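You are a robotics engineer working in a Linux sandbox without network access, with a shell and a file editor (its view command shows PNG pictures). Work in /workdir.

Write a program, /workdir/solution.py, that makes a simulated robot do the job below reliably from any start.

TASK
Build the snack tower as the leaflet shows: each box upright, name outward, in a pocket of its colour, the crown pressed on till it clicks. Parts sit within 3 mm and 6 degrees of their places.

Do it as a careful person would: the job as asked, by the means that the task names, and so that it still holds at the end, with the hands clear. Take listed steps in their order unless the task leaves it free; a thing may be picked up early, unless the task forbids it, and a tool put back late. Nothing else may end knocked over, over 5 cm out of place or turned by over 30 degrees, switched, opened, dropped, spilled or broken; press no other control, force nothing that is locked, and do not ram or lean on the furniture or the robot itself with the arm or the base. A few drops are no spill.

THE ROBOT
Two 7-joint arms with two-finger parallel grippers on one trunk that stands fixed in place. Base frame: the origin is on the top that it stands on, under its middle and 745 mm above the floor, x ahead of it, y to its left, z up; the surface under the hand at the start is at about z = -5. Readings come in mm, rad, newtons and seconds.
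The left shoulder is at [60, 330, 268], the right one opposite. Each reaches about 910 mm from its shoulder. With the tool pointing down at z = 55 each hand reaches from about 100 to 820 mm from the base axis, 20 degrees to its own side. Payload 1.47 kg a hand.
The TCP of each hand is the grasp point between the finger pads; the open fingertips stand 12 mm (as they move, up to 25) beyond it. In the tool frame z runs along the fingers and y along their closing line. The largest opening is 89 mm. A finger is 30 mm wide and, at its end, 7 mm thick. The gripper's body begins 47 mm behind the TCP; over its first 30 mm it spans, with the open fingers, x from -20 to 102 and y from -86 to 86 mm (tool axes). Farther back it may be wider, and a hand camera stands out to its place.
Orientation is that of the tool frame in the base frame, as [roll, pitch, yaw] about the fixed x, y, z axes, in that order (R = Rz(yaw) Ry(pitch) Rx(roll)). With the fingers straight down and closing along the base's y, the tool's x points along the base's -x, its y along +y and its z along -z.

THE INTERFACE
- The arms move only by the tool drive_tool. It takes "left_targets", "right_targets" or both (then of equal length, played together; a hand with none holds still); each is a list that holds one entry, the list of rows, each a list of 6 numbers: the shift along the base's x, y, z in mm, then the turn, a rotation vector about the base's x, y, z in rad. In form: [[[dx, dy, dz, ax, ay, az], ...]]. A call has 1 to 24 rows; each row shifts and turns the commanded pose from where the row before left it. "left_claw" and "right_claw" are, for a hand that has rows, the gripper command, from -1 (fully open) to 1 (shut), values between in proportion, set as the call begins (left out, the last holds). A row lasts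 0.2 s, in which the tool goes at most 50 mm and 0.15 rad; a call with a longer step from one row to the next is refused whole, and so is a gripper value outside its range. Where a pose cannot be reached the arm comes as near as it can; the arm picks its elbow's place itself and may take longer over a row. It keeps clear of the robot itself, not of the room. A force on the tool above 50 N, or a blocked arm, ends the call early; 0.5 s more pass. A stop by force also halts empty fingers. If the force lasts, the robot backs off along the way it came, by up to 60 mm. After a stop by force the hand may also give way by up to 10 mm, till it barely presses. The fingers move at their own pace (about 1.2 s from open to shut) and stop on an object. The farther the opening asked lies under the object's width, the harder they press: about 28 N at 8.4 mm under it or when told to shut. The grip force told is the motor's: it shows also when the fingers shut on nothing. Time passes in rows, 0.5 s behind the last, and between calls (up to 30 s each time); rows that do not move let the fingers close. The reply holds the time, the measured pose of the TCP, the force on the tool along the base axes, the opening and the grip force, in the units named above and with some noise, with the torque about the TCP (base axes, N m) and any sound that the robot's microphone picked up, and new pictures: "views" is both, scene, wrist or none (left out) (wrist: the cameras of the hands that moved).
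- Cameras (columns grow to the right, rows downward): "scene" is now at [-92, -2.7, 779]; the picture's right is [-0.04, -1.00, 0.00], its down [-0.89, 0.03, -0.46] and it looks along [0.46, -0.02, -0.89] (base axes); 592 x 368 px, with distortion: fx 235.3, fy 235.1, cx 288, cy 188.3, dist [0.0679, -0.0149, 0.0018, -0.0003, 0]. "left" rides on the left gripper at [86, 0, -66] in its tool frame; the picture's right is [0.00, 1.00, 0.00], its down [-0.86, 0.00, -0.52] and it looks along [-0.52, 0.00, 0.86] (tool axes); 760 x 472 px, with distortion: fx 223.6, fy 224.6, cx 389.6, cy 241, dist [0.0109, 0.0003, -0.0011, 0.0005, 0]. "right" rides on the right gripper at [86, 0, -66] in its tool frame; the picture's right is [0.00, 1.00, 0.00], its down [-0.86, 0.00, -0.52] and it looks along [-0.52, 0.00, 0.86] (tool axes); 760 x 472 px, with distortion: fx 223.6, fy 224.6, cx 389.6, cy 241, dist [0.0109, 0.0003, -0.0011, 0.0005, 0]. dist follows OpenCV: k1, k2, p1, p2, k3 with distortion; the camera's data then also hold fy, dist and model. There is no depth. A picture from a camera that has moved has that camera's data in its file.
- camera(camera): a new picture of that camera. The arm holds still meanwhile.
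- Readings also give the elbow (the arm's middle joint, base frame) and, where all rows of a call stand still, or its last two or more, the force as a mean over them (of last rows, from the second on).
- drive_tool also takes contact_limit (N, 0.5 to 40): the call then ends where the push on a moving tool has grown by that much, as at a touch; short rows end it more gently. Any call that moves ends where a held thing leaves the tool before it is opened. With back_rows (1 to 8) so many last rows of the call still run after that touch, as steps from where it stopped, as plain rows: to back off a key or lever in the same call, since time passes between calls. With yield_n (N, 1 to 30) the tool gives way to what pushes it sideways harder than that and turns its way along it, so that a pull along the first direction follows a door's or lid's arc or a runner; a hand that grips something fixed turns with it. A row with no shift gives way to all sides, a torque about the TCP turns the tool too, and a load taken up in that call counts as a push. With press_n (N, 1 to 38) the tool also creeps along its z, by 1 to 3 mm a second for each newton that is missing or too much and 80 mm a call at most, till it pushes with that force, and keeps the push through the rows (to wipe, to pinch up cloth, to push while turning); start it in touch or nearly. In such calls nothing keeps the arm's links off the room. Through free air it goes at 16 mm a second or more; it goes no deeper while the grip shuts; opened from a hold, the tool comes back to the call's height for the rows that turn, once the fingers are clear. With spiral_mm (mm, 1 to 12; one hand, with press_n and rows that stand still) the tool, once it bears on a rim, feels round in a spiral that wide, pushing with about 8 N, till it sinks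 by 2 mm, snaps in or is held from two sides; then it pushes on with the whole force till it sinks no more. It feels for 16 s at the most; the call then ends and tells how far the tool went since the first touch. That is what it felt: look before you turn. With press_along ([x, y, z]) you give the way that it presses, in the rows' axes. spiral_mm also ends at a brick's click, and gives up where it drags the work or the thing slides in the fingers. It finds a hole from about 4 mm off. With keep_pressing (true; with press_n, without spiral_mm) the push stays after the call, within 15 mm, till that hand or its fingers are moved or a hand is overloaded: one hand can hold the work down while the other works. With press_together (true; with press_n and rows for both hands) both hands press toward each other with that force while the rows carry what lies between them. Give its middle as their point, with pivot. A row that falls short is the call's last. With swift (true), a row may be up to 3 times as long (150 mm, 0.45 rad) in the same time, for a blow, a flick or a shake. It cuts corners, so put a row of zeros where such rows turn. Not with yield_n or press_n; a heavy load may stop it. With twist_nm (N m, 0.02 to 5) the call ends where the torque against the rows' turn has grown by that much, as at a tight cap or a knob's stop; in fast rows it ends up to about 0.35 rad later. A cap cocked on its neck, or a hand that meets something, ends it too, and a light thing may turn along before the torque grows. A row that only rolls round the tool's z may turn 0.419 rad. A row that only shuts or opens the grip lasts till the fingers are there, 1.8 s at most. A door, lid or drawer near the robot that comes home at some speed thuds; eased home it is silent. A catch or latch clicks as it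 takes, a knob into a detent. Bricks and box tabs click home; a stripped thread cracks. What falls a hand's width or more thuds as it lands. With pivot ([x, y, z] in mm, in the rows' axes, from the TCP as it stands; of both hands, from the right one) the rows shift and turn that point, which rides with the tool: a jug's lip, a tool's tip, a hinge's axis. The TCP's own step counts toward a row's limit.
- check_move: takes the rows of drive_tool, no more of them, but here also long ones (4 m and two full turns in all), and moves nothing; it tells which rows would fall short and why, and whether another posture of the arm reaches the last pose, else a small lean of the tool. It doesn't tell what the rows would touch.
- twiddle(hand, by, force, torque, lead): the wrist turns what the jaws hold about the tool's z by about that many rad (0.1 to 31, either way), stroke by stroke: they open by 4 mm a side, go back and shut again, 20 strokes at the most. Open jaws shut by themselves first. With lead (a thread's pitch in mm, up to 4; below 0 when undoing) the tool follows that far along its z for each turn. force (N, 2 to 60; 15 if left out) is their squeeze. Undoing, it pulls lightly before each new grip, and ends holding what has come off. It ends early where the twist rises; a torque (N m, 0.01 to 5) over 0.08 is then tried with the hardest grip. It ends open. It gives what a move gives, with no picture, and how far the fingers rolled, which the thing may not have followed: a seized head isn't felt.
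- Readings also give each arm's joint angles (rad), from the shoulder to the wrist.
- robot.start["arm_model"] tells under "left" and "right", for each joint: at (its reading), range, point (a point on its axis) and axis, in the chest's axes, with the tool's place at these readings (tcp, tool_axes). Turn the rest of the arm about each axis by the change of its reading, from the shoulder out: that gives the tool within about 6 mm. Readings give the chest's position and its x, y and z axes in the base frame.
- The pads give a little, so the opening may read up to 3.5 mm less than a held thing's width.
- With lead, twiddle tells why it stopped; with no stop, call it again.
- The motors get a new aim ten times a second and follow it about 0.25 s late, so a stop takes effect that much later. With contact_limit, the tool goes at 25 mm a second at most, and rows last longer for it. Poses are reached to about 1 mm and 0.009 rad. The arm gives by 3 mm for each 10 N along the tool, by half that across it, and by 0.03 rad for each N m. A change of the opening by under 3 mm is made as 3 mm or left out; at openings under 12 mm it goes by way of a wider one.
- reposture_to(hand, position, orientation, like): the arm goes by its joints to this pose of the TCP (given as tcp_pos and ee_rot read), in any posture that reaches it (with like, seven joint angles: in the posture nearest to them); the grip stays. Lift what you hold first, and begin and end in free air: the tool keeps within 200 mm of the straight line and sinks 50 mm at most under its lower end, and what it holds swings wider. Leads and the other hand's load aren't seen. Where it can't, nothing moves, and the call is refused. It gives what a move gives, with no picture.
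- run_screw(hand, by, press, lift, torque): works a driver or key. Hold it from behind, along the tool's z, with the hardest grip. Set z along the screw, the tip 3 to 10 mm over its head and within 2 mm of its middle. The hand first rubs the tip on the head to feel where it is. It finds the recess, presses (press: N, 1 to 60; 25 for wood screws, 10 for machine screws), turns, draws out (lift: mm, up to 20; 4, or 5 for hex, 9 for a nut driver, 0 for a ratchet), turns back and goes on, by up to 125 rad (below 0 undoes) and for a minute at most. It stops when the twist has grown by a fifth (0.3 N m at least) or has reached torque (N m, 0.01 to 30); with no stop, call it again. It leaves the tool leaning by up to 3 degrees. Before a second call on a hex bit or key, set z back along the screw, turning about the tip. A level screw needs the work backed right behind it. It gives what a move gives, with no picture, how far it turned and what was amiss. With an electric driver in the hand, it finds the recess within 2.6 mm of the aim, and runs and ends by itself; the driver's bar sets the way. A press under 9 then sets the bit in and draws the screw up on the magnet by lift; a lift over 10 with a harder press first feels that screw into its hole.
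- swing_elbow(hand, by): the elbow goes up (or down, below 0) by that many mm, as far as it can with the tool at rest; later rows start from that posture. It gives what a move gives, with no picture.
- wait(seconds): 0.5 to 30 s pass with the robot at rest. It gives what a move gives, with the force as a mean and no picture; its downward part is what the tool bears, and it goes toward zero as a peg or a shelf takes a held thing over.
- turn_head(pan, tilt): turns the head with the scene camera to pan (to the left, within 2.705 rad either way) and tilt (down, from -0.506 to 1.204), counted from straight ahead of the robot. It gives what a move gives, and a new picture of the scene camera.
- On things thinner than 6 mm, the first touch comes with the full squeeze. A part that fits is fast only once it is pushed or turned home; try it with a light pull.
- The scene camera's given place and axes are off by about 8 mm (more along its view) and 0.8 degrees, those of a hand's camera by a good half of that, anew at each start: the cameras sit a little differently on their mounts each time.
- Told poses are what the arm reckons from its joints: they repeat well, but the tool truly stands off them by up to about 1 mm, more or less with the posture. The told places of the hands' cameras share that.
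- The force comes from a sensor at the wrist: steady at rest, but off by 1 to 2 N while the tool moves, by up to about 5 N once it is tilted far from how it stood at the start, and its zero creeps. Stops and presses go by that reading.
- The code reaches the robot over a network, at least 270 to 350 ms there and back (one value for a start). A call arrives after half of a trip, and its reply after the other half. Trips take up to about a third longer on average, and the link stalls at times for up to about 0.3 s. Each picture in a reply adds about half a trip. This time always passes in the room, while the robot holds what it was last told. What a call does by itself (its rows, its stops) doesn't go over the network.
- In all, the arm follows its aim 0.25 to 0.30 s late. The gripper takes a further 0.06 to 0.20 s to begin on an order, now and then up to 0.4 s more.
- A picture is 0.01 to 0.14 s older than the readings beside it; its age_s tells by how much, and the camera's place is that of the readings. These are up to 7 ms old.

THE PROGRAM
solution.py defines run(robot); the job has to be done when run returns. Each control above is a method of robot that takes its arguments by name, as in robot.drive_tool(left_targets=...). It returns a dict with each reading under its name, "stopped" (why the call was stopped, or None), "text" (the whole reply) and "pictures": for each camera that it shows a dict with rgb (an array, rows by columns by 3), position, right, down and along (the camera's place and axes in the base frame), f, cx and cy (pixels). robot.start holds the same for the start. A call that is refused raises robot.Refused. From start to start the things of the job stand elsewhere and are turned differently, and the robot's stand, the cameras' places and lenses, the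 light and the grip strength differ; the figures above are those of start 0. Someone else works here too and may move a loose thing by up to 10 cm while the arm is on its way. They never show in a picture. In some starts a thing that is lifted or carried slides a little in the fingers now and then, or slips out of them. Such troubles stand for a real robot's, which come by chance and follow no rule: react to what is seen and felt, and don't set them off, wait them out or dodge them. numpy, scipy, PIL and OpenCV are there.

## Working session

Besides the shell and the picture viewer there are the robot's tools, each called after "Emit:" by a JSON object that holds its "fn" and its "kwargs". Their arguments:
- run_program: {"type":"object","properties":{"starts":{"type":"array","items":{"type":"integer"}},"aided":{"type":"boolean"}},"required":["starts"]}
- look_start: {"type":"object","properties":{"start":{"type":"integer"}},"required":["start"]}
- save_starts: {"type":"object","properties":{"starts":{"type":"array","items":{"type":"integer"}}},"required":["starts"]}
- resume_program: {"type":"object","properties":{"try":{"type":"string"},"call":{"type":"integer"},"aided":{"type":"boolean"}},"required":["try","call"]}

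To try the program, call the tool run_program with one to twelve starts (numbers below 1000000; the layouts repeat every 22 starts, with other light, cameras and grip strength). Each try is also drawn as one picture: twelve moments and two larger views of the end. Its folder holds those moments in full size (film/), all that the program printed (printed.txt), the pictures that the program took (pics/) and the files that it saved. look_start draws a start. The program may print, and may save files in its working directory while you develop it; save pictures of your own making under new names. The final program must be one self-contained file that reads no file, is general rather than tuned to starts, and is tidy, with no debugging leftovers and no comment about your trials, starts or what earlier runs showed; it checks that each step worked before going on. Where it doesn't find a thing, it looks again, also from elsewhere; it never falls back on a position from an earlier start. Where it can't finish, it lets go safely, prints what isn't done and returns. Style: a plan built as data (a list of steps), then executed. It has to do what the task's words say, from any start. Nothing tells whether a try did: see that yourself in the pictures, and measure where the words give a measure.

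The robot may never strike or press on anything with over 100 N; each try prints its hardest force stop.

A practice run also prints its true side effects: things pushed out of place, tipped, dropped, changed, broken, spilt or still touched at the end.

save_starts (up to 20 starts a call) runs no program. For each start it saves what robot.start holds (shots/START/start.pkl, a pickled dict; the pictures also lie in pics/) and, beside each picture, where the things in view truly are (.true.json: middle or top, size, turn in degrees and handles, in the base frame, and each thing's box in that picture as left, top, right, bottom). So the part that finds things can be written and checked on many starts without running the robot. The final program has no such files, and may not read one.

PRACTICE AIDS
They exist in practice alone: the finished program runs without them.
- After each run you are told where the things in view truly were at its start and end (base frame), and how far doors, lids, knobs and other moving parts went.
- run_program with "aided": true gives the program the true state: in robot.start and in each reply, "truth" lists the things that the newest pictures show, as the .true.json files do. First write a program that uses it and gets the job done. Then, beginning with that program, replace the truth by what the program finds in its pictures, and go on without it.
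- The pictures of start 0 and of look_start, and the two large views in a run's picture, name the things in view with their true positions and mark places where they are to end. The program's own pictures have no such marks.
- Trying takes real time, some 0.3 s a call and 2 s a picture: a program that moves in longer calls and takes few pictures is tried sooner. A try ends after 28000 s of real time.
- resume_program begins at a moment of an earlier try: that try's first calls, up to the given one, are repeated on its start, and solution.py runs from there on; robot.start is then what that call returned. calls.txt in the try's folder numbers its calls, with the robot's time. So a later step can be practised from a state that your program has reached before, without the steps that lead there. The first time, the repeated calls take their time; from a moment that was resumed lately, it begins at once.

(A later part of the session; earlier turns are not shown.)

```bash
cd /workdir && cat src/60_planner.py src/70_arms.py
```

```text
# ---------------------------------------------------------------- choosing grips and ways

HOVER = 115
ELBOW_ROOM = 125
PARKED = np.array([-2.4, 0.3, 1.6, 1.1, 0, 2.1, 0])
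IDLE_BALLS = {side: robot_balls(other, PARKED) for side, other in zip(SIDES, SIDES[::-1])}
Station = namedtuple("Station", "cost tool way opening joints")
Move = namedtuple("Move", "cost side grip source pick goal place")


class Space:
    """What a hand has to keep off: table, parts, clutter, trunk and what lies beyond the fence."""

    def __init__(self, scene, but=()):
        self.table, self.fence = scene.table, scene.fence
        self.trees = [cKDTree(np.vstack([scene.points(but), *scene.doubtful_points()])), TRUNK, scene.clutter]

    @cached_property
    def canopy(self):
        """Points high over the clutter, where thin things may stand unseen."""
        return cKDTree(gridded(self.trees[2].data * (1, 1, 0), 20) + 250 * Z)

    def headroom(self, balls):
        balls = balls.reshape(-1, 4)
        return (self.canopy.query(np.maximum(balls[:, :3], (-np.inf, -np.inf, 250)))[0] - balls[:, 3]).min()

    def rooms(self, balls):
        """The least distance of the balls from each of these; the clutter is known only roughly."""
        centres, radii = balls[..., :3].reshape(-1, 3), balls[..., 3].ravel()
        parts, trunk, clutter = ((tree.query(centres, distance_upper_bound=radii.max() + 40)[0]
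                                  - radii).min() for tree in self.trees)
        table = (centres[:, 2] - radii - self.table).min()
        fence = (np.interp(centres[:, 1], ACROSS, self.fence) - centres[:, 0] - radii).min()
        return parts, trunk, max(clutter - 8, 0.4 * clutter), 3 * table + 3, fence

    def room(self, balls):
        return min(*self.rooms(balls), 30)


def self_room(side, postures, hand, other_arm):
    """How near an arm, with these balls on its tool, comes to its own shoulder or the other arm."""
    tools, arm = arm_at(side, postures)
    hand = carried_balls(tools, hand)
    own = min(gap_between(np.r_[tip, links[-2:]], links[:3]) for tip, links in zip(hand, arm))
    return min(own, gap_between(np.concatenate([hand, arm[:, 2:]], 1), other_arm) - 10)


def column_distance(points):
    return np.min([length((points - shoulder)[..., :2]) for shoulder in SHOULDERS.values()], 0)


def swept(balls, way):
    return balls + np.array([0, 7, 15, 25, 40, 60, 85, HOVER])[:, None, None] * np.r_[way, 0]


class Site:
    """A pose of a thing, and the stations from which a hand can take it or leave it there."""

    def __init__(self, planner, space, thing, pose, seat, grips):
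        self.planner, self.space, self.thing, self.pose, self.seat = planner, space, thing, pose, seat
        self.grips, self.is_proven = grips, len(grips) == 1
        self.tools = pose @ np.array([grip.tool for grip in self.grips])
        leans = np.arccos(-self.tools[:, 2, 2].clip(-1, 1)) / DEG
        free = np.hypot(column_distance(self.tools[:, :3, 3]), self.tools[:, 2, 3] - 78) - 101
        self.least_costs = np.where((leans < 80) & (free > 0),
                                    (leans / 22) ** 2 + (15 - free).clip(0), np.inf)
        self.entry, self.station = lru_cache(None)(self.entry), lru_cache(None)(self.station)

    def moved(self, pose, seat=None):
        return Site(self.planner, self.space, self.thing, pose, seat, self.grips)

    @property
    def rests(self):
        """The ways in which to set the thing down: one that stands is not laid flat."""
        rests = self.thing.kind.rests
        return rests[:1] if self.pose[2, 2] > 0.7 else [*rests[:3], self.thing.shape.resting(self.pose[:3, :3])]

    def least_opening(self, index):
        return self.grips[index].width + self.grips[index].slack + 6

    def entry(self, index):
        """The room that the hand has in a grip, and the best way out for it."""
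        tool, shape = self.tools[index], self.thing.shape
        hand = carried_balls(tool, hand_balls(round(self.least_opening(index))))
        load = carried_balls(self.pose, shape.beads)
        best, most = (0, Z), self.space.room(hand)
        ways = [Z, -tool[:3, 2]]
        if self.seat and self.grips[index].dip:
            load[:, 2] += self.thing.kind.sinks + 6
        elif self.seat or self.thing.name == "topper" or tool[2, 2] < -0.99:
            ways = [Z]
        for way in ways:
            if most > best[0] + 1.5:
                path = swept(hand, way)
                room = self.space.room(path)
                if (room > best[0] + 1.5 and (self.is_proven or self.clears_thing(path))
                        and self.space.room(swept(load, way)) > min(self.space.room(load), 4) - 1.5):
                    best = room, way
        return best

    def clears_thing(self, balls):
        own = carried_balls(inverse(self.pose), balls.reshape(-1, 4))
        return (self.thing.shape.tree.query(own[:, :3])[0] - own[:, 3]).min() > 1

    def station(self, side, index):
        """How the arm of one side comes to a grip, or None."""
        tool = self.tools[index]
        low = None if self.planner.has_failed(side, tool) else joints_for(side, tool)
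        if low is None or not self.entry(index)[0]:
            return None
        room, way = self.entry(index)
        high = joints_for(side, frame(HOVER * way) @ tool, low)
        if high is None or abs(high - low).max() > 1.2:
            return None
        postures = np.array([low, high])
        arm_room = min(self.space.room(arm_at(side, postures)[1][:, 3:]),
                       self_room(side, postures, hand_balls(60), IDLE_BALLS[side]))
        if arm_room < 5:
            return None
        cost = (self.least_costs[index] + max(40 / room - 2, 0) + 30 / arm_room - 1
                + 0.7 * strain(postures).max())
        return Station(cost, tool, way, min(self.least_opening(index) + min(room, 16), 88), high)


class Planner:
    """Chooses which arm takes which part in which grip, and where it is set down on the way."""

    def __init__(self, scene):
        self.scene, self.failures = scene, []

    def has_failed(self, side, tool):
        return any(side == failed and is_near(tool, pose, 8, 8) for failed, pose in self.failures)

    def sites(self, thing, seats=(), grips=None):
        """The site where the thing is, and one for each of the seats."""
        sunk = max(self.scene.table - carried(thing.pose, thing.shape.points)[:, 2].min(), 0)
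        source = Site(self, Space(self.scene, [thing]), thing, frame(sunk * Z) @ thing.pose, None,
                      grips or thing.kind.grips)
        raised = frame(thing.kind.slides * Z)
        goals = [source.moved(raised @ self.scene.seat_pose(seat), seat) for seat in seats]
        for goal in goals:
            goal.least_costs[[grip.is_rough for grip in goal.grips]] = np.inf
        return source, goals

    @staticmethod
    def best_move(pairs, limit=np.inf, sides=SIDES):
        """The cheapest move under a limit between any pair of sites, or None."""
        options = [(bound, n, index) for n, (source, goal) in enumerate(pairs)
                   for index, bound in enumerate(source.least_costs + goal.least_costs
                                                 + [grip.cost for grip in source.grips])]
        best = None
        for bound, n, index in sorted(options):
            if bound >= limit:
                break
            source, goal = pairs[n]
            for side in sides:
                pick = source.station(side, index)
                place = pick and goal.station(side, index)
                cost = pick.cost + place.cost + source.grips[index].cost if place else np.inf
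                if cost < limit:
                    best, limit = Move(cost, side, source.grips[index], source, pick, goal, place), cost - 0.5
        return best

    def free_sites(self, source, sides, near, rests, shunned=()):
        """Sites on free parts of the table that the arms of these sides reach, near a point."""
        scene, thing = self.scene, source.thing
        obstacles = np.r_[scene.points([thing]), scene.clutter.data, TRUNK.data]
        spots = scene.table_spots
        for side in sides:
            spots = spots[abs(length((spots - SHOULDERS[side])[:, :2]) - 420) < 220]
        size = max(length(carried(rest, thing.shape.points)[:, :2]).max() for rest in rests)
        for point in shunned:
            spots = spots[length(spots - point) > ELBOW_ROOM + size + 5]
        rooms = cKDTree(obstacles[:, :2]).query(spots[:, :2])[0] - size
        order = np.argsort(0.06 * length(spots - near) - rooms.clip(max=60))
        spots = spots[order[rooms[order] > 8]]
        for _ in range(5):
            if len(spots):
                yield [source.moved(frame(spots[0], turn(2, k * np.pi / 4)) @ rest)
                       for rest in rests for k in range(8)]
                spots = spots[length(spots - spots[0]) > 80]

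    def sides_for(self, sites):
        return [side for side in SIDES if self.best_move(list(zip(sites, sites)), sides=[side])]

    def relay(self, source, goals, limit):
        """The first of two moves that bring a thing to one of the goals by way of the table."""
        takers, givers = self.sides_for([source]), self.sides_for(goals)
        if not takers or not givers:
            return None
        needed = {sides[0] for sides in (takers, givers) if len(sides) == 1}
        best = None
        for sites in self.free_sites(source, needed, goals[0].pose[:3, 3], source.rests):
            for site in sites:
                first = self.best_move([(source, site)], limit)
                second = first and self.best_move([(site, goal) for goal in goals], limit - first.cost)
                if second:
                    best, limit = first, first.cost + second.cost - 1
        return best

    def next_move(self, things, seats):
        """A move that brings one of the things to one of the seats, or nearer to that."""
        sites = [self.sites(thing, seats) for thing in things]
        move = self.best_move([(source, goal) for source, goals in sites for goal in goals])
        if move and move.cost < 30:
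            return move
        for source, goals in sites:
            relay = self.relay(source, goals, move.cost - 8 if move else np.inf)
            if relay:
                return relay
        for source, goals in sites:
            if not move and self.sides_for(goals):
                point = source.pose[:3, 3]
                stands = next(self.free_sites(source, self.sides_for(goals), point, source.rests[:1]), [])
                move = self.relay(source, stands, np.inf) or self.removal(source, point)
        return move or self.clearing(things[0].pose[:3, 3], things) or self.shove(things[0])

    def base_shift(self):
        """A short move that takes the base away from the arms' columns, or None."""
        base = self.scene.the("base")
        spots = base.pose[:3, 3] + lattice(np.arange(-45, 46, 3), np.arange(-45, 46, 3), [0])
        shifts = length(spots - base.pose[:3, 3])
        others = cKDTree(np.r_[self.scene.points([base]), self.scene.clutter.data, TRUNK.data][:, :2])
        gains = column_distance(spots).clip(max=222) - column_distance(base.pose[:3, 3]) - 0.3 * shifts
        gains[(shifts > 45) | (others.query(spots[:, :2])[0] < 103)] = 0
        if gains.max() < 6:
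            return None
        source, _ = self.sites(base)
        goal = source.moved(frame(spots[gains.argmax()], base.pose[:3, :3]))
        return self.best_move([(source, goal)])

    def base_front(self):
        """The base's pose with that yellow pocket in front which faces the robot and is free."""
        poses = self.scene.the("base").pose @ spin(np.radians(QUARTERS))
        bows = carried(poses, -96 * Y)[:, 0]
        return poses[np.argmax(poses[:, 0, 1] + 0.1 * column_distance(bows).clip(max=195))]

    def lookouts(self, point, heading, sides):
        """Arms and postures from which a camera looks down on a point, from about a heading."""
        space = Space(self.scene)
        sides = sorted(sides, key=lambda side: length(SHOULDERS[side] - point))
        for side, distance, aside in product(sides, (250, 320, 400), (0, 50, -50, 95, -95)):
            eye = point + distance * turn(2, heading) @ turn(1, 32 * DEG) @ Z
            tool = frame(eye, turn(2, heading + np.pi + aside * DEG) @ DOWN) @ frame((-86, 0, 66))
            joints = joints_for(side, tool)
            if (joints is not None and space.room(robot_balls(side, joints)[3:]) > 10
                    and self_room(side, joints[None], hand_balls(89), IDLE_BALLS[side]) > 25):
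                yield side, joints

    def removal(self, source, point):
        """A move that lays a thing down on a free spot away from a point, or None."""
        for side in self.sides_for([source]):
            for sites in self.free_sites(source, [side], point, source.rests, [point]):
                move = self.best_move([(source, site) for site in sites])
                if move:
                    return move
        return None

    def clearing(self, point, spared):
        """A move that takes the nearest loose part away from a point, or None."""
        distances = {thing: length(carried(thing.pose, thing.shape.points) - point).min()
                     for thing in self.scene.known(spared)
                     if thing.parent is None and thing.name not in ("base", "holder", "topper")}
        moves = (self.removal(self.sites(thing)[0], point)
                 for thing in sorted(distances, key=distances.get) if distances[thing] < ELBOW_ROOM)
        return next(filter(None, moves), None)

    def shove(self, thing):
        """A move that pushes a thing out of a tight spot with shut fingers, or None."""
        points, pairs = carried(thing.pose, thing.shape.points), []
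        others = cKDTree(np.r_[self.scene.points([thing]), self.scene.clutter.data, TRUNK.data][:, :2])
        rooms, middle = others.query(points[:, :2])[0], points.mean(0)
        for heading in () if self.scene.is_on_tower(thing) else range(0, 360, 20):
            way, aside, _ = turn(2, heading * DEG).T
            new_rooms = others.query((points + 55 * way)[:, :2])[0]
            if new_rooms.min() > 5 and new_rooms.mean() > rooms.mean() + 8:
                rear = middle + (((points - middle) @ way).min() - 12) * way
                grips = [grip._replace(tool=inverse(thing.pose) @ grip.tool)
                         for shift in (0, -18, 18) for skew in (0, 45, 90, 135)
                         for grip in grips_at(rear + shift * aside - 6 * (skew != 90) * way,
                                              [heading + skew], 0, abs(shift) / 4, 0, 45)]
                source, _ = self.sites(thing, grips=grips)
                pairs.append((source, source.moved(frame(60 * way) @ source.pose)))
        return self.best_move(pairs)


def find_route(space, side, start, goal, hand, obstacles, margin=20):
    """Postures that lead from start to goal, by straight joint moves, clear of everything.

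    hand: the balls that ride on the tool.  obstacles: the balls of the other arm.
    """
    def rooms(postures):
        tools, arm = arm_at(side, postures)
        tips = carried_balls(tools, hand)
        return np.r_[space.rooms(tips), space.headroom(tips[:, ::3]), space.rooms(arm[:, 3:]),
                     self_room(side, postures, hand, obstacles)]

    def shifted(posture, rise, pull):
        tool = arm_at(side, posture)[0]
        inward = unit((SHOULDERS[side] - tool[:3, 3]) * (1, 1, 0))
        return joints_for(side, frame(rise * Z + pull * inward) @ tool, posture)

    @lru_cache(None)
    def is_clear(first, second):
        ends = np.array([stops[first], stops[second]])
        count = int(abs(ends[1] - ends[0]).max() / 0.05) + 2
        return all(rooms(np.linspace(*ends, count)) >= np.minimum(margin, rooms(ends) - 3))

    stops = [start, goal]
    if is_clear(0, 1):
        return [goal]
    vias = [shifted(*choice) for choice
            in product(np.linspace(start, goal, 5), (50, 120, 210), (-80, 0, 110, 220))]
    vias += list((start + CHANCE.uniform(size=(60, 7)) * (goal - start)
                  + CHANCE.normal(0, 0.3, (60, 7))).clip(*JOINT_RANGE))
    stops += [via for via in vias if via is not None and rooms(via[None]).min() > margin]
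    lengths = length(np.array(stops)[:, None] - stops) + 0.4
    for _ in range(500):
        towards_goal, route = dijkstra(lengths, indices=1, return_predecessors=True)[1], [0]
        while towards_goal[route[-1]] >= 0:
            route.append(towards_goal[route[-1]])
        blocked = next((leg for leg in zip(route, route[1:]) if not is_clear(*leg)), None)
        if len(route) == 1:
            break
        if blocked is None:
            return [stops[index] for index in route[1:]]
        lengths[blocked] = lengths[blocked[::-1]] = np.inf
    return find_route(space, side, start, goal, hand, obstacles, margin / 2) if margin > 5 else None


# ---------------------------------------------------------------- driving the robot

class Setback(Exception):
    """Something went wrong that another attempt may mend."""


class OutOfReach(Setback):
    """The robot cannot make a move that the planner took for possible."""


class Blocked(OutOfReach):
    """An arm has met something that the program did not know of."""


class Rig:
    """The robot with its latest readings."""

    def __init__(self, robot):
        self.robot, self.reply, self.clicked = robot, robot.start, False
        self.arms = {side: Arm(self, side) for side in SIDES}

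    def call(self, control, **arguments):
        try:
            reply = getattr(self.robot, control)(**arguments)
        except self.robot.Refused as refusal:
            raise OutOfReach(f"{control} was refused: {refusal}") from None
        if "left_tcp_pos" in reply:
            self.reply = reply
        self.clicked |= any(word in str(reply.get("heard")) for word in ("snap", "click"))
        return reply


class Arm:
    """One arm.  load: the thing in its hand, at the pose held in the tool's frame.
    way_out: the pose in free air from which the hand has come down.
    aim: the place that the TCP was last told to take."""

    def __init__(self, rig, side):
        self.rig, self.side, self.lens = rig, side, Lens()
        self.load = self.held = self.way_out = None
        self.aim = self.reading("tcp_pos")

    def reading(self, name):
        return np.array(self.rig.reply[f"{self.side}_{name}"], float)

    @property
    def tool(self):
        rotation = Rotation.from_euler("xyz", self.reading("ee_rot"))
        return frame(self.reading("tcp_pos"), rotation.as_matrix())

    @property
    def joints(self):
        return self.reading("joint angles")

    @property
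    def gap(self):
        return float(self.reading("finger_gap").clip(0, 89))

    @property
    def other(self):
        return self.rig.arms[SIDES[self.side == SIDES[0]]]

    def is_gripping(self):
        return self.gap > 1.5 and self.reading("grasp_force") > 3

    def act(self, control, aim, **arguments):
        """Makes a call that moves this arm; tells whether it was stopped on the way."""
        stopped = self.rig.call(control, **arguments)["stopped"]
        way, reached = unit(aim - self.aim), self.reading("tcp_pos")
        self.aim = self.aim + way * (way @ (reached - self.aim)) if stopped else aim
        if stopped and ("is now the measured" in stopped or length(self.aim - reached) > 5):
            self.aim = reached
        if self.load and not self.is_gripping():
            thing, self.load = self.load, None
            thing.pose, thing.last_place = None, (self.tool @ self.held)[:3, 3]
            raise Setback(f"the {thing.name} slipped out of the hand")
        return bool(stopped)

    def drive(self, rows, **options):
        for first in range(0, len(rows), 24):
            part = np.array(rows[first:first + 24], float)
            options[f"{self.side}_targets"] = [part.tolist()]
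            if self.act("drive_tool", self.aim + part[:, :3].sum(0), **options):
                return True
        return False

    def rows_to(self, pose, pace):
        twist = twist_between(frame(self.aim, self.tool[:3, :3]), pose)
        count = int(max(length(twist[:3]) / pace, length(twist[3:]) / 0.1)) + 1
        return [twist / count] * count

    def check_reach(self, pose):
        rows = {f"{self.side}_targets": [np.array(self.rows_to(pose, 30)[:24]).tolist()]}
        verdict = self.rig.call("check_move", **rows)["text"]
        if "would fall short" in verdict:
            raise OutOfReach(verdict)

    def glide(self, pose, pace=30):
        """Moves straight to a pose through free air, so many mm in a row."""
        if self.drive(self.rows_to(pose, pace)) or apart(self.tool, pose)[0] > 6:
            self.aim = self.reading("tcp_pos")
            raise OutOfReach(f"the {self.side} hand did not get where it was sent")

    def feel(self, pose, pace, limit=5):
        """Moves slowly to a pose; tells whether it ended at a touch."""
        return self.drive(self.rows_to(pose, pace), contact_limit=limit)

    def withdraw(self):
        pose, self.way_out = self.way_out, None
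        if pose is not None:
            try:
                self.drive(self.rows_to(pose, 20))
            except Setback:
                self.drive(self.rows_to(pose, 20))
                raise

    def swing(self, joints):
        """Moves straight in its joints; tells whether it was stopped."""
        tool = arm_at(self.side, joints)[0]
        angles = Rotation.from_matrix(tool[:3, :3]).as_euler("xyz")
        return self.act("reposture_to", tool[:3, 3], hand=self.side, like=joints.tolist(),
                        position=tool[:3, 3].tolist(), orientation=angles.tolist())

    def go(self, joints):
        """Takes a posture, in stages if the tool would swing wide; turns back if it meets something."""
        start, change = self.joints, abs(joints - self.joints).max()
        tools = arm_at(self.side, np.linspace(start, joints, 21))[0]
        track = tools[:, :3, 3]
        if change < 0.02:
            return
        if (length(track - np.linspace(track[0], track[-1], 21)).max() < 150
                and track[:, 2].min() > track[[0, -1], 2].min() - 35):
            try:
                stopped = self.swing(joints)
            except OutOfReach:
                if change < 0.5:
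                    self.check_reach(tools[-1])
                    return self.glide(tools[-1])
            else:
                if stopped:
                    self.swing(start)
                    raise Blocked(f"the {self.side} arm was stopped on its way")
                return
        self.go((start + joints) / 2)
        if abs(joints - self.joints).max() > 0.8 * change:
            raise OutOfReach(f"the {self.side} arm does not take the posture asked")
        self.go(joints)

    def set_gap(self, gap):
        claw = float(np.clip(1 - gap / 44.5, -1, 1))
        self.drive([np.zeros(6)], **{f"{self.side}_claw": claw})

    def look(self):
        self.drive([np.zeros(6)], views="wrist")
        balls = np.r_[TRUNK_BALLS, arm_at(self.side, self.joints)[1][:8],
                      robot_balls(self.other.side, self.other.joints)]
        return View(self.rig.reply["pictures"][self.side], self.lens, self.tool, self.gap, balls)
```

```bash
cd /workdir && cat src/50_scene.py src/05_plan.py
```

```text
# ---------------------------------------------------------------- what stands where

ACROSS = np.arange(-1300, 1301, 20)


class Thing:
    """A part: where it is (None: not known), and the part and seat that it has been fitted to."""

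    def __init__(self, kind):
        self.kind, self.name, self.shape = kind, kind.name, kind.shape
        self.pose = self.last_place = self.parent = self.seat = None
        self.faced = False


class Finding(namedtuple("Finding", "pose quality support weight count")):
    """A fitted pose: how well the colours of so many pixels and so many edge points bear it out."""

    @property
    def merit(self):
        return 0.6 * min(self.quality, 1.3) + self.support

    @property
    def is_credible(self):
        return self.support > 1 or self.support > 0.45 and (self.merit > 0.8 or self.weight < 160)


class Scene:
    """What the program knows of the table.

    fence: how far ahead the arms may swing at each y of ACROSS.  A bare wall shows in no stereo
    pair and may stand at a slant, so they go farther out only where a part lies.
    """

    def __init__(self):
        self.table, self.tower_in_doubt = 0.0, False
        self.things = [Thing(kind) for kind in KINDS.values() for _ in range(kind.count)]
        self.clutter = cKDTree(lattice(np.arange(150, 900, 30), np.arange(-900, 900, 30), [200]))
        self.table_spots, self.fence = np.zeros((0, 3)), 680 - abs(ACROSS) / 4

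    def named(self, name):
        return [thing for thing in self.things if thing.name == name]

    def the(self, name):
        return self.named(name)[0]

    def known(self, but=()):
        return [thing for thing in self.things if thing.pose is not None and thing not in but]

    def bodies(self, but=()):
        return [(thing.shape, thing.pose, 1.0) for thing in self.known(but)]

    def points(self, but=()):
        return np.concatenate([np.zeros((0, 3))] + [carried(thing.pose, thing.shape.points)
                                                    for thing in self.known(but)])

    def move(self, thing, pose):
        """Notes a new pose; what has been fitted to the thing goes along."""
        for other in self.known():
            if other.parent is thing:
                self.move(other, pose @ inverse(thing.pose) @ other.pose)
        thing.pose, thing.last_place = pose, pose[:3, 3]

    def forget(self, thing):
        """Notes that a thing is not where it was; the tower is later sought as a whole."""
        if thing.name == "base" or any(other.parent is thing for other in self.things):
            self.tower_in_doubt = True
        else:
            thing.pose = thing.parent = thing.seat = None

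    def family(self, thing):
        """The thing and all that has been fitted to it."""
        return [thing] + [part for other in self.things if other.parent is thing
                          for part in self.family(other)]

    def unit_of(self, thing):
        """The thing and the parts that sit directly on it, which are sighted together."""
        return [thing] + [other for other in self.things if other.parent is thing]

    def is_on_tower(self, thing):
        points = carried(inverse(self.the("base").pose) @ thing.pose, thing.shape.points)
        return length(points[:, :2]).min() < 90

    def outline(self, thing):
        parts = self.unit_of(thing)
        return Assembly(parts) if parts[1:] else thing.shape

    def unexplained(self, views, but=()):
        """The views with their labels, less the pixels that the known things account for."""
        pictures = [(view, view.labels.copy()) for view in views]
        for view, labels in pictures:
            for thing in self.known(but):
                view.blank(labels, thing.shape, thing.pose)
        return pictures

    def shown_match(self, thing, pictures, pose):
        """How well the colours match on those patches of the thing that nothing hides."""
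        shape, bodies = self.outline(thing), self.bodies(self.unit_of(thing))
        alone = shape is thing.shape
        if not (alone and thing.name in ("base", "tier")):
            bodies.append((shape, pose, -1.0))
        match = colour_match(pictures, thinned(shape.patches, 500 if alone else 3000), pose,
                             bodies=bodies)
        return match._replace(quality=match.quality / (thing.kind.usual_quality if alone else 0.8))

    def judge(self, thing, pictures, pose, freedom):
        """Fits the thing near a pose; a merit above 1 means that it is there."""
        views = [view for view, _ in pictures]
        fit = fit_edges(views, self.outline(thing), pose, freedom, self.bodies(self.unit_of(thing)))
        match = self.shown_match(thing, pictures, fit.pose)
        support = fit.support / thing.kind.usual_support if fit.count > 14 else 0.7 * (match.quality > 0.4)
        return Finding(fit.pose, match.quality, support, match.weight, fit.count)

    def track(self, thing, views, freedom=None, facing=False):
        """Fits the thing anew near its known pose; False if the views show that it is not there."""
        pictures = [(view, view.labels) for view in views]
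        freedom = thing.kind.play if freedom is None else freedom
        finding = self.judge(thing, pictures, thing.pose, freedom)
        if finding.count < 20 and (finding.weight < 60 or thing.seat and finding.quality > -0.2):
            return True
        if finding.merit < 1.1 and finding.support < 0.9:
            pose = fit_colours(self.unexplained(views, self.family(thing)), self.outline(thing),
                               thing.pose, 3 * freedom)
            other = self.judge(thing, pictures, pose, freedom)
            if other.merit > finding.merit + 0.15 and other.support > finding.support and other.count > 14:
                finding = other
        if finding.is_credible:
            self.move(thing, self.face(thing, pictures, finding.pose) if facing else finding.pose)
        return finding.is_credible

    def track_in_hand(self, thing, view, held):
        """The thing's pose in the tool's frame, or None.

        The grip narrows a box, so only its edges from finger to finger are used, and only a clear
        shift counts.
        """
        self.move(thing, view.tool @ held)
        if not thing.kind.swivel:
            thing.shape = thing.shape.edges_along(held[1, :3])
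        found = self.track(thing, [view], play_in_hand(view.tool, thing.pose, thing.kind.swivel))
        thing.shape, seen = thing.kind.shape, inverse(view.tool) @ thing.pose
        if not found:
            return None
        return held if is_near(held, seen, *thing.kind.blur) else seen

    def review(self, view, but):
        """Forgets the loose things under the camera that are gone; tells whether there are any."""
        gone = []
        for thing in self.known(but):
            if thing.parent is None and unit(view.eye[:3, 3] - thing.pose[:3, 3])[2] > 0.72:
                match = self.shown_match(thing, [(view, view.labels)], thing.pose)
                in_view = (view.read(view.labels, carried(thing.pose, thing.shape.points)) != UNSEEN).mean()
                if (in_view > 0.5 and match.weight > 250 and match.quality < 0.3
                        and not self.track(thing, [view])):
                    gone.append(thing)
        for thing in gone:
            self.forget(thing)
        return bool(gone)

    def settle(self, thing, seat):
        """Notes whether the thing, as last seen, is in the seat."""
        seated = is_near(thing.pose, self.seat_pose(seat), 5, 180 if thing.kind.handles else 10)
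        thing.parent, thing.seat = (self.the(seat.step.on), seat) if seated else (None, None)

    def find_tower(self, views):
        """Finds the base, with all that is on it, near where it was."""
        base = self.the("base")
        if self.track(base, views, loose(2, 2, 1)):
            return True
        skin, whole, was = Shape(), Assembly(self.family(base)), base.pose
        points = carried(was, whole.patches[:, :3] + unit(whole.patches[:, 3:6]))
        bodies = self.bodies([base])
        skin.patches = whole.patches[np.any([view.shows(points, bodies) for view in views], 0)]
        pictures = self.unexplained(views, self.family(base))
        for guess in colour_guesses(pictures, skin, np.eye(4), self.spots(was[:3, 3]), 3):
            poses = guess @ spin(np.radians(QUARTERS))
            gains = colour_match(pictures, skin.patches, poses).gain
            self.move(base, poses[np.argmax(gains * (1 + 0.01 * poses[:, :, 0] @ was[:, 0]))])
            if self.track(base, views, loose(3, 4)):
                return True
        self.move(base, was)
        return False

    def check_seats(self, under, views):
        """Looks at a part and those fitted to it; returns the ones that are out of their seats."""
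        parts = [thing for thing in self.family(self.the("base")) if thing.seat
                 and (under in (thing, thing.parent) or thing is under.parent and thing.name == "tier")]
        for thing in parts:
            seat, is_bare = thing.seat, not self.family(thing)[1:]
            if is_bare:
                self.move(thing, self.seat_pose(seat))
            if not self.track(thing, views, loose(1.7, 3, 1.5, 0.7), facing=True):
                self.forget(thing)
            elif is_bare:
                self.settle(thing, seat)
        return [thing for thing in parts if thing.seat is None]

    def face(self, thing, pictures, pose):
        """Chooses among the poses that share one outline; notes whether the choice was clear."""
        poses = pose @ thing.kind.twins
        bodies = self.bodies([thing]) + [(thing.kind.plain_part, pose, 2.0)]
        gains, qualities, weights = colour_match(pictures, thing.kind.telling_patches, poses,
                                                 bodies=bodies)
        best = gains.argmax()
        lead = gains[best] - max(np.median(gains), 0)
        clear = len(gains) == 1 or lead > 65
        if len(gains) > 2:
            clear = lead > 20 and (qualities[best] > 0.55 or weights[0] > 0.6 * weights[best]
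                                   or not thing.faced)
            near = np.arange(best - 30, best + 31)
            peak = (gains.take(near, mode="wrap") - 0.6 * gains[best]).clip(1e-9)
            best = round(np.average(near, weights=peak)) % len(gains)
        if thing.faced and not clear:
            return pose
        thing.faced = clear
        return poses[best]

    def examine(self, thing, pictures, pose, freedom):
        """The best finding that a rough guess leads to."""
        first = self.judge(thing, pictures, pose, freedom)
        if first.merit < 0.6 or first.weight < 25:
            return first
        poses = first.pose @ thing.kind.vague_turns
        if abs(first.pose[2, 2]) < 0.6:
            middle = frame(carried(first.pose, thing.shape.points).mean(0))
            poses = np.concatenate(middle @ thing.kind.vague_headings[:, None] @ inverse(middle) @ poses)
        others = [self.judge(thing, pictures, pose, freedom + loose(0, 2)) for pose in poses[1:]]
        best, thing.faced = max([first] + others, key=lambda finding: finding.merit), False
        return self.judge(thing, pictures, self.face(thing, pictures, best.pose), freedom / 2)

    def seek(self, thing, pictures, spots, count, may_have_fallen):
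        """Poses in which the thing is seen at one of the spots, the surest first.

        The more freedom a guess had to suit the pictures, the more merit it needs.
        """
        trials = [(colour_guesses(pictures, thing.shape, rest, spots, count),
                   *((loose(2, 3), 1.1) if rest[2, 2] == 1 else (loose(2, 3, 1.5, 2), 1.25)))
                  for rest in thing.kind.rests[:None if may_have_fallen else 1]]
        if may_have_fallen:
            trials.append((tumbled_guesses(pictures, thing.shape, spots, count), loose(2, 4, 2, 4), 1.35))
        scored = []
        for guesses, freedom, needed in trials:
            for guess in guesses:
                finding = self.examine(thing, pictures, guess, freedom)
                sureness = min(1, finding.weight / 60, finding.count / 50 if needed > 1.2 else 1)
                scored.append((finding.merit * sureness - needed, finding.pose))
        return [pose for score, pose in sorted(scored, key=lambda pair: -pair[0]) if score > 0]

    def detect(self, name, views, spots, may_have_fallen=False):
        """Looks for the unknown things of a kind at the spots."""
        missing, taken = [thing for thing in self.named(name) if thing.pose is None], None
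        while missing and taken != []:
            pictures, taken = self.unexplained(views), []
            for pose in self.seek(missing[0], pictures, spots, len(missing) + 3, may_have_fallen):
                middle = carried(pose, KINDS[name].shape.points).mean(0)
                if missing and all(length(middle - other) > 25 + 25 * may_have_fallen for other in taken):
                    thing = missing.pop()
                    thing.faced = False
                    self.move(thing, self.face(thing, pictures, pose))
                    taken.append(middle)
                    self.fence_in(thing)

    def fence_in(self, thing):
        x, y, _ = max(carried(thing.pose, thing.shape.points).tolist())
        self.fence = np.maximum(self.fence, x + 75 - abs(ACROSS - y) / 4)

    def free_seats(self, step):
        taken = [thing.seat for thing in self.things]
        return [Seat(step, turned) for turned in step.turns if Seat(step, turned) not in taken]

    def open_seats(self, thing):
        """The seats on the tower, as far as it is built, in which a lost thing may be."""
        tower = [part.name for part in self.family(self.the("base")) if part.pose is not None]
        return [seat for step in PLAN if step.part == thing.name and step.on in tower
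                for seat in self.free_seats(step)]

    def doubtful_points(self):
        """The points that the lost things would take up in their seats."""
        return [carried(self.seat_pose(seat), thing.shape.points)
                for thing in self.things if thing.pose is None for seat in self.open_seats(thing)]

    def ground_under(self, point):
        """Where a thing would land that fell from a point."""
        points = self.points()
        heights = points[length((points - point)[:, :2]) < 30, 2]
        return np.r_[point[:2], min(point[2], heights.max(initial=self.table))]

    def find_in_seats(self, thing, views):
        pictures = [(view, view.labels) for view in views]
        for seat in self.open_seats(thing):
            finding = self.judge(thing, pictures, self.seat_pose(seat), loose(1.5, 3, 1.5, 0.7))
            if finding.merit > 1.1 and finding.weight > 60 and finding.quality > 0.3:
                self.move(thing, self.face(thing, pictures, finding.pose))
                return self.settle(thing, seat)

    def search(self, thing, views, spots):
        """Looks for a lost thing in its seats, then standing or fallen at any of the spots."""
        for view in views:
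            self.review(view, [])
        self.find_in_seats(thing, views)
        if thing.pose is None and thing.name == "topper":
            holder = self.the("holder")
            if holder.pose is not None and not self.track(holder, views):
                self.forget(holder)
            self.detect("holder", views, spots)
            self.find_topper(views)
        self.detect(thing.name, views, spots, thing.name != "holder")

    def calibrate(self, views):
        """Learns the cameras' mounts and the table's height from the base and the tier."""
        things = [thing for thing in self.known() if thing.name in ("base", "tier")]
        lenses = list(dict.fromkeys(view.lens for view in views))
        for doubt in (6, 3, 1):
            sightings = [sighting_of(view, index, thing.shape, thing.pose, loose(doubt, doubt, doubt),
                                     self.bodies([thing]), 0.5)
                         for view in views for index, thing in enumerate(things)]
            for lens in lenses if doubt < 6 else ():
                view = finger_view([view for view in views if view.lens is lens])
                sightings.append(sighting_of(view, None, fingertip_shape(), view.tool,
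                                             loose(1, 0, 2 * doubt), [], 0.1))
            poses = adjust(list(filter(None, sightings)), lenses, [thing.pose for thing in things])
            for thing, pose in zip(things, poses):
                self.move(thing, pose)
                self.table = pose[2, 3]

    def refine(self, views):
        """Calibrates with all the views and fits the parts on the table anew."""
        self.calibrate(views)
        self.forget(self.the("topper"))
        for thing in self.known():
            self.move(thing, frame((self.table - thing.pose[2, 3]) * Z) @ thing.pose)
            self.track(thing, views, facing=True)
        self.find_topper(views)

    def read_survey(self, views):
        """Finds the parts and the clutter in pairs of views; False if even the base is missing."""
        for lens in {view.lens for view in views}:
            lens.balance([view for view in views if view.lens is lens])
        base, pictures = self.the("base"), self.unexplained(views[::2])
        pose = max(colour_guesses(pictures, base.shape, np.eye(4), self.spots(), 4),
                   key=lambda pose: colour_match(pictures, base.shape.patches, pose).gain)
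        self.move(base, pose)
        self.calibrate(views)
        base.pose = None
        for name in KINDS:
            if name != "topper":
                self.detect(name, views[::2], self.spots())
            if base.pose is None:
                return False
            if name == "tier":
                self.calibrate(views)
        self.refine(views)
        points = survey_points(views, self.table)
        robot = np.concatenate([view.balls for view in views[::2]])
        for centre in np.unique(robot, axis=0):
            points = points[length(points - centre[:3]) > centre[3] + 25]
        ours = cKDTree(np.r_[self.points(), TRUNK.data])
        self.clutter = cKDTree(solid_clutter(points[ours.query(points)[0] > 25], self.table))
        self.map_table()
        return True

    def map_table(self):
        """Notes the spots that are surely on the table: those well between the parts and the arms."""
        hull = Delaunay(np.r_[self.points()[::20], list(SHOULDERS.values())][:, :2])
        spots = self.spots()
        around = spots[:, None, :2] + lattice((-45, 45), (-45, 45))
        self.table_spots = spots[(hull.find_simplex(around) >= 0).all(1)]

    def seat_pose(self, seat):
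        step, degrees = seat
        front = self.the(step.facing).pose[:3, 0]
        heading = np.arctan2(front[1], front[0]) + degrees * DEG
        return (frame(self.the(step.on).pose[:3, 3], turn(2, heading))
                @ frame((0, -step.radius, step.height)))

    def spots(self, near=None):
        spots = lattice(np.arange(-100, 850, 12), np.arange(-850, 750, 12), [self.table])
        return spots if near is None else spots[length((spots - near)[:, :2]) < 220]

    def find_topper(self, views):
        """Looks for the topper in its holder."""
        topper, holder = self.the("topper"), self.the("holder")
        if holder.pose is not None:
            pictures = self.unexplained(views, [topper])
            poses = holder.pose @ frame(12 * Z, turn(2, np.arange(0, 360, 10) * DEG))
            gains = colour_match(pictures, topper.shape.patches, poses).gain
            finding = max((self.judge(topper, pictures, pose, loose(0.5, 5, 0, 2))
                           for pose in poses[np.argsort(-gains)[:4]]), key=lambda each: each.merit)
            if finding.merit > 1:
                topper.faced = False
                self.move(topper, self.face(topper, pictures, finding.pose))



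# ---------------------------------------------------------------- the job

# A seat lies at a radius and height from the part named by "on", at each of the turns (degrees)
# from the front of the part named by "facing"; the part "sighted_by" shows where that is.
Step = namedtuple("Step", "action part on facing sighted_by radius height turns",
                  defaults=(None,) * 6)
Seat = namedtuple("Seat", "step turned")
QUARTERS = (0, 90, 180, 270)
PLAN = [
    Step("survey", "table"),
    Step("stand", "base"),
    Step("fit", "drum", "base", "base", "base", 0, 14, QUARTERS),
    Step("fit", "yellow box", "base", "base", "base", 68, 14, QUARTERS),
    Step("fit", "green box", "base", "base", "base", 68, 14, (45, 135, 225, 315)),
    Step("inspect", "base"),
    Step("fit", "large hoop", "base", "base", "base", 0, 30, (0,)),
    Step("centre", "large hoop"),
    Step("fit", "tier", "drum", "base", "base", 0, 79, QUARTERS),
    Step("fit", "purple box", "tier", "tier", "tier", 37, 5.7, QUARTERS),
    Step("inspect", "tier"),
    Step("fit", "small hoop", "tier", "base", "tier", 0, 19.5, (0,)),
    Step("centre", "small hoop"),
    Step("fit", "crown", "tier", "base", "tier", 0, 72, QUARTERS),
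    Step("press", "crown"),
    Step("fit", "topper", "crown", "base", "crown", 0, 14, (0,)),
    Step("centre", "topper"),
    Step("inspect", "crown"),
]
```

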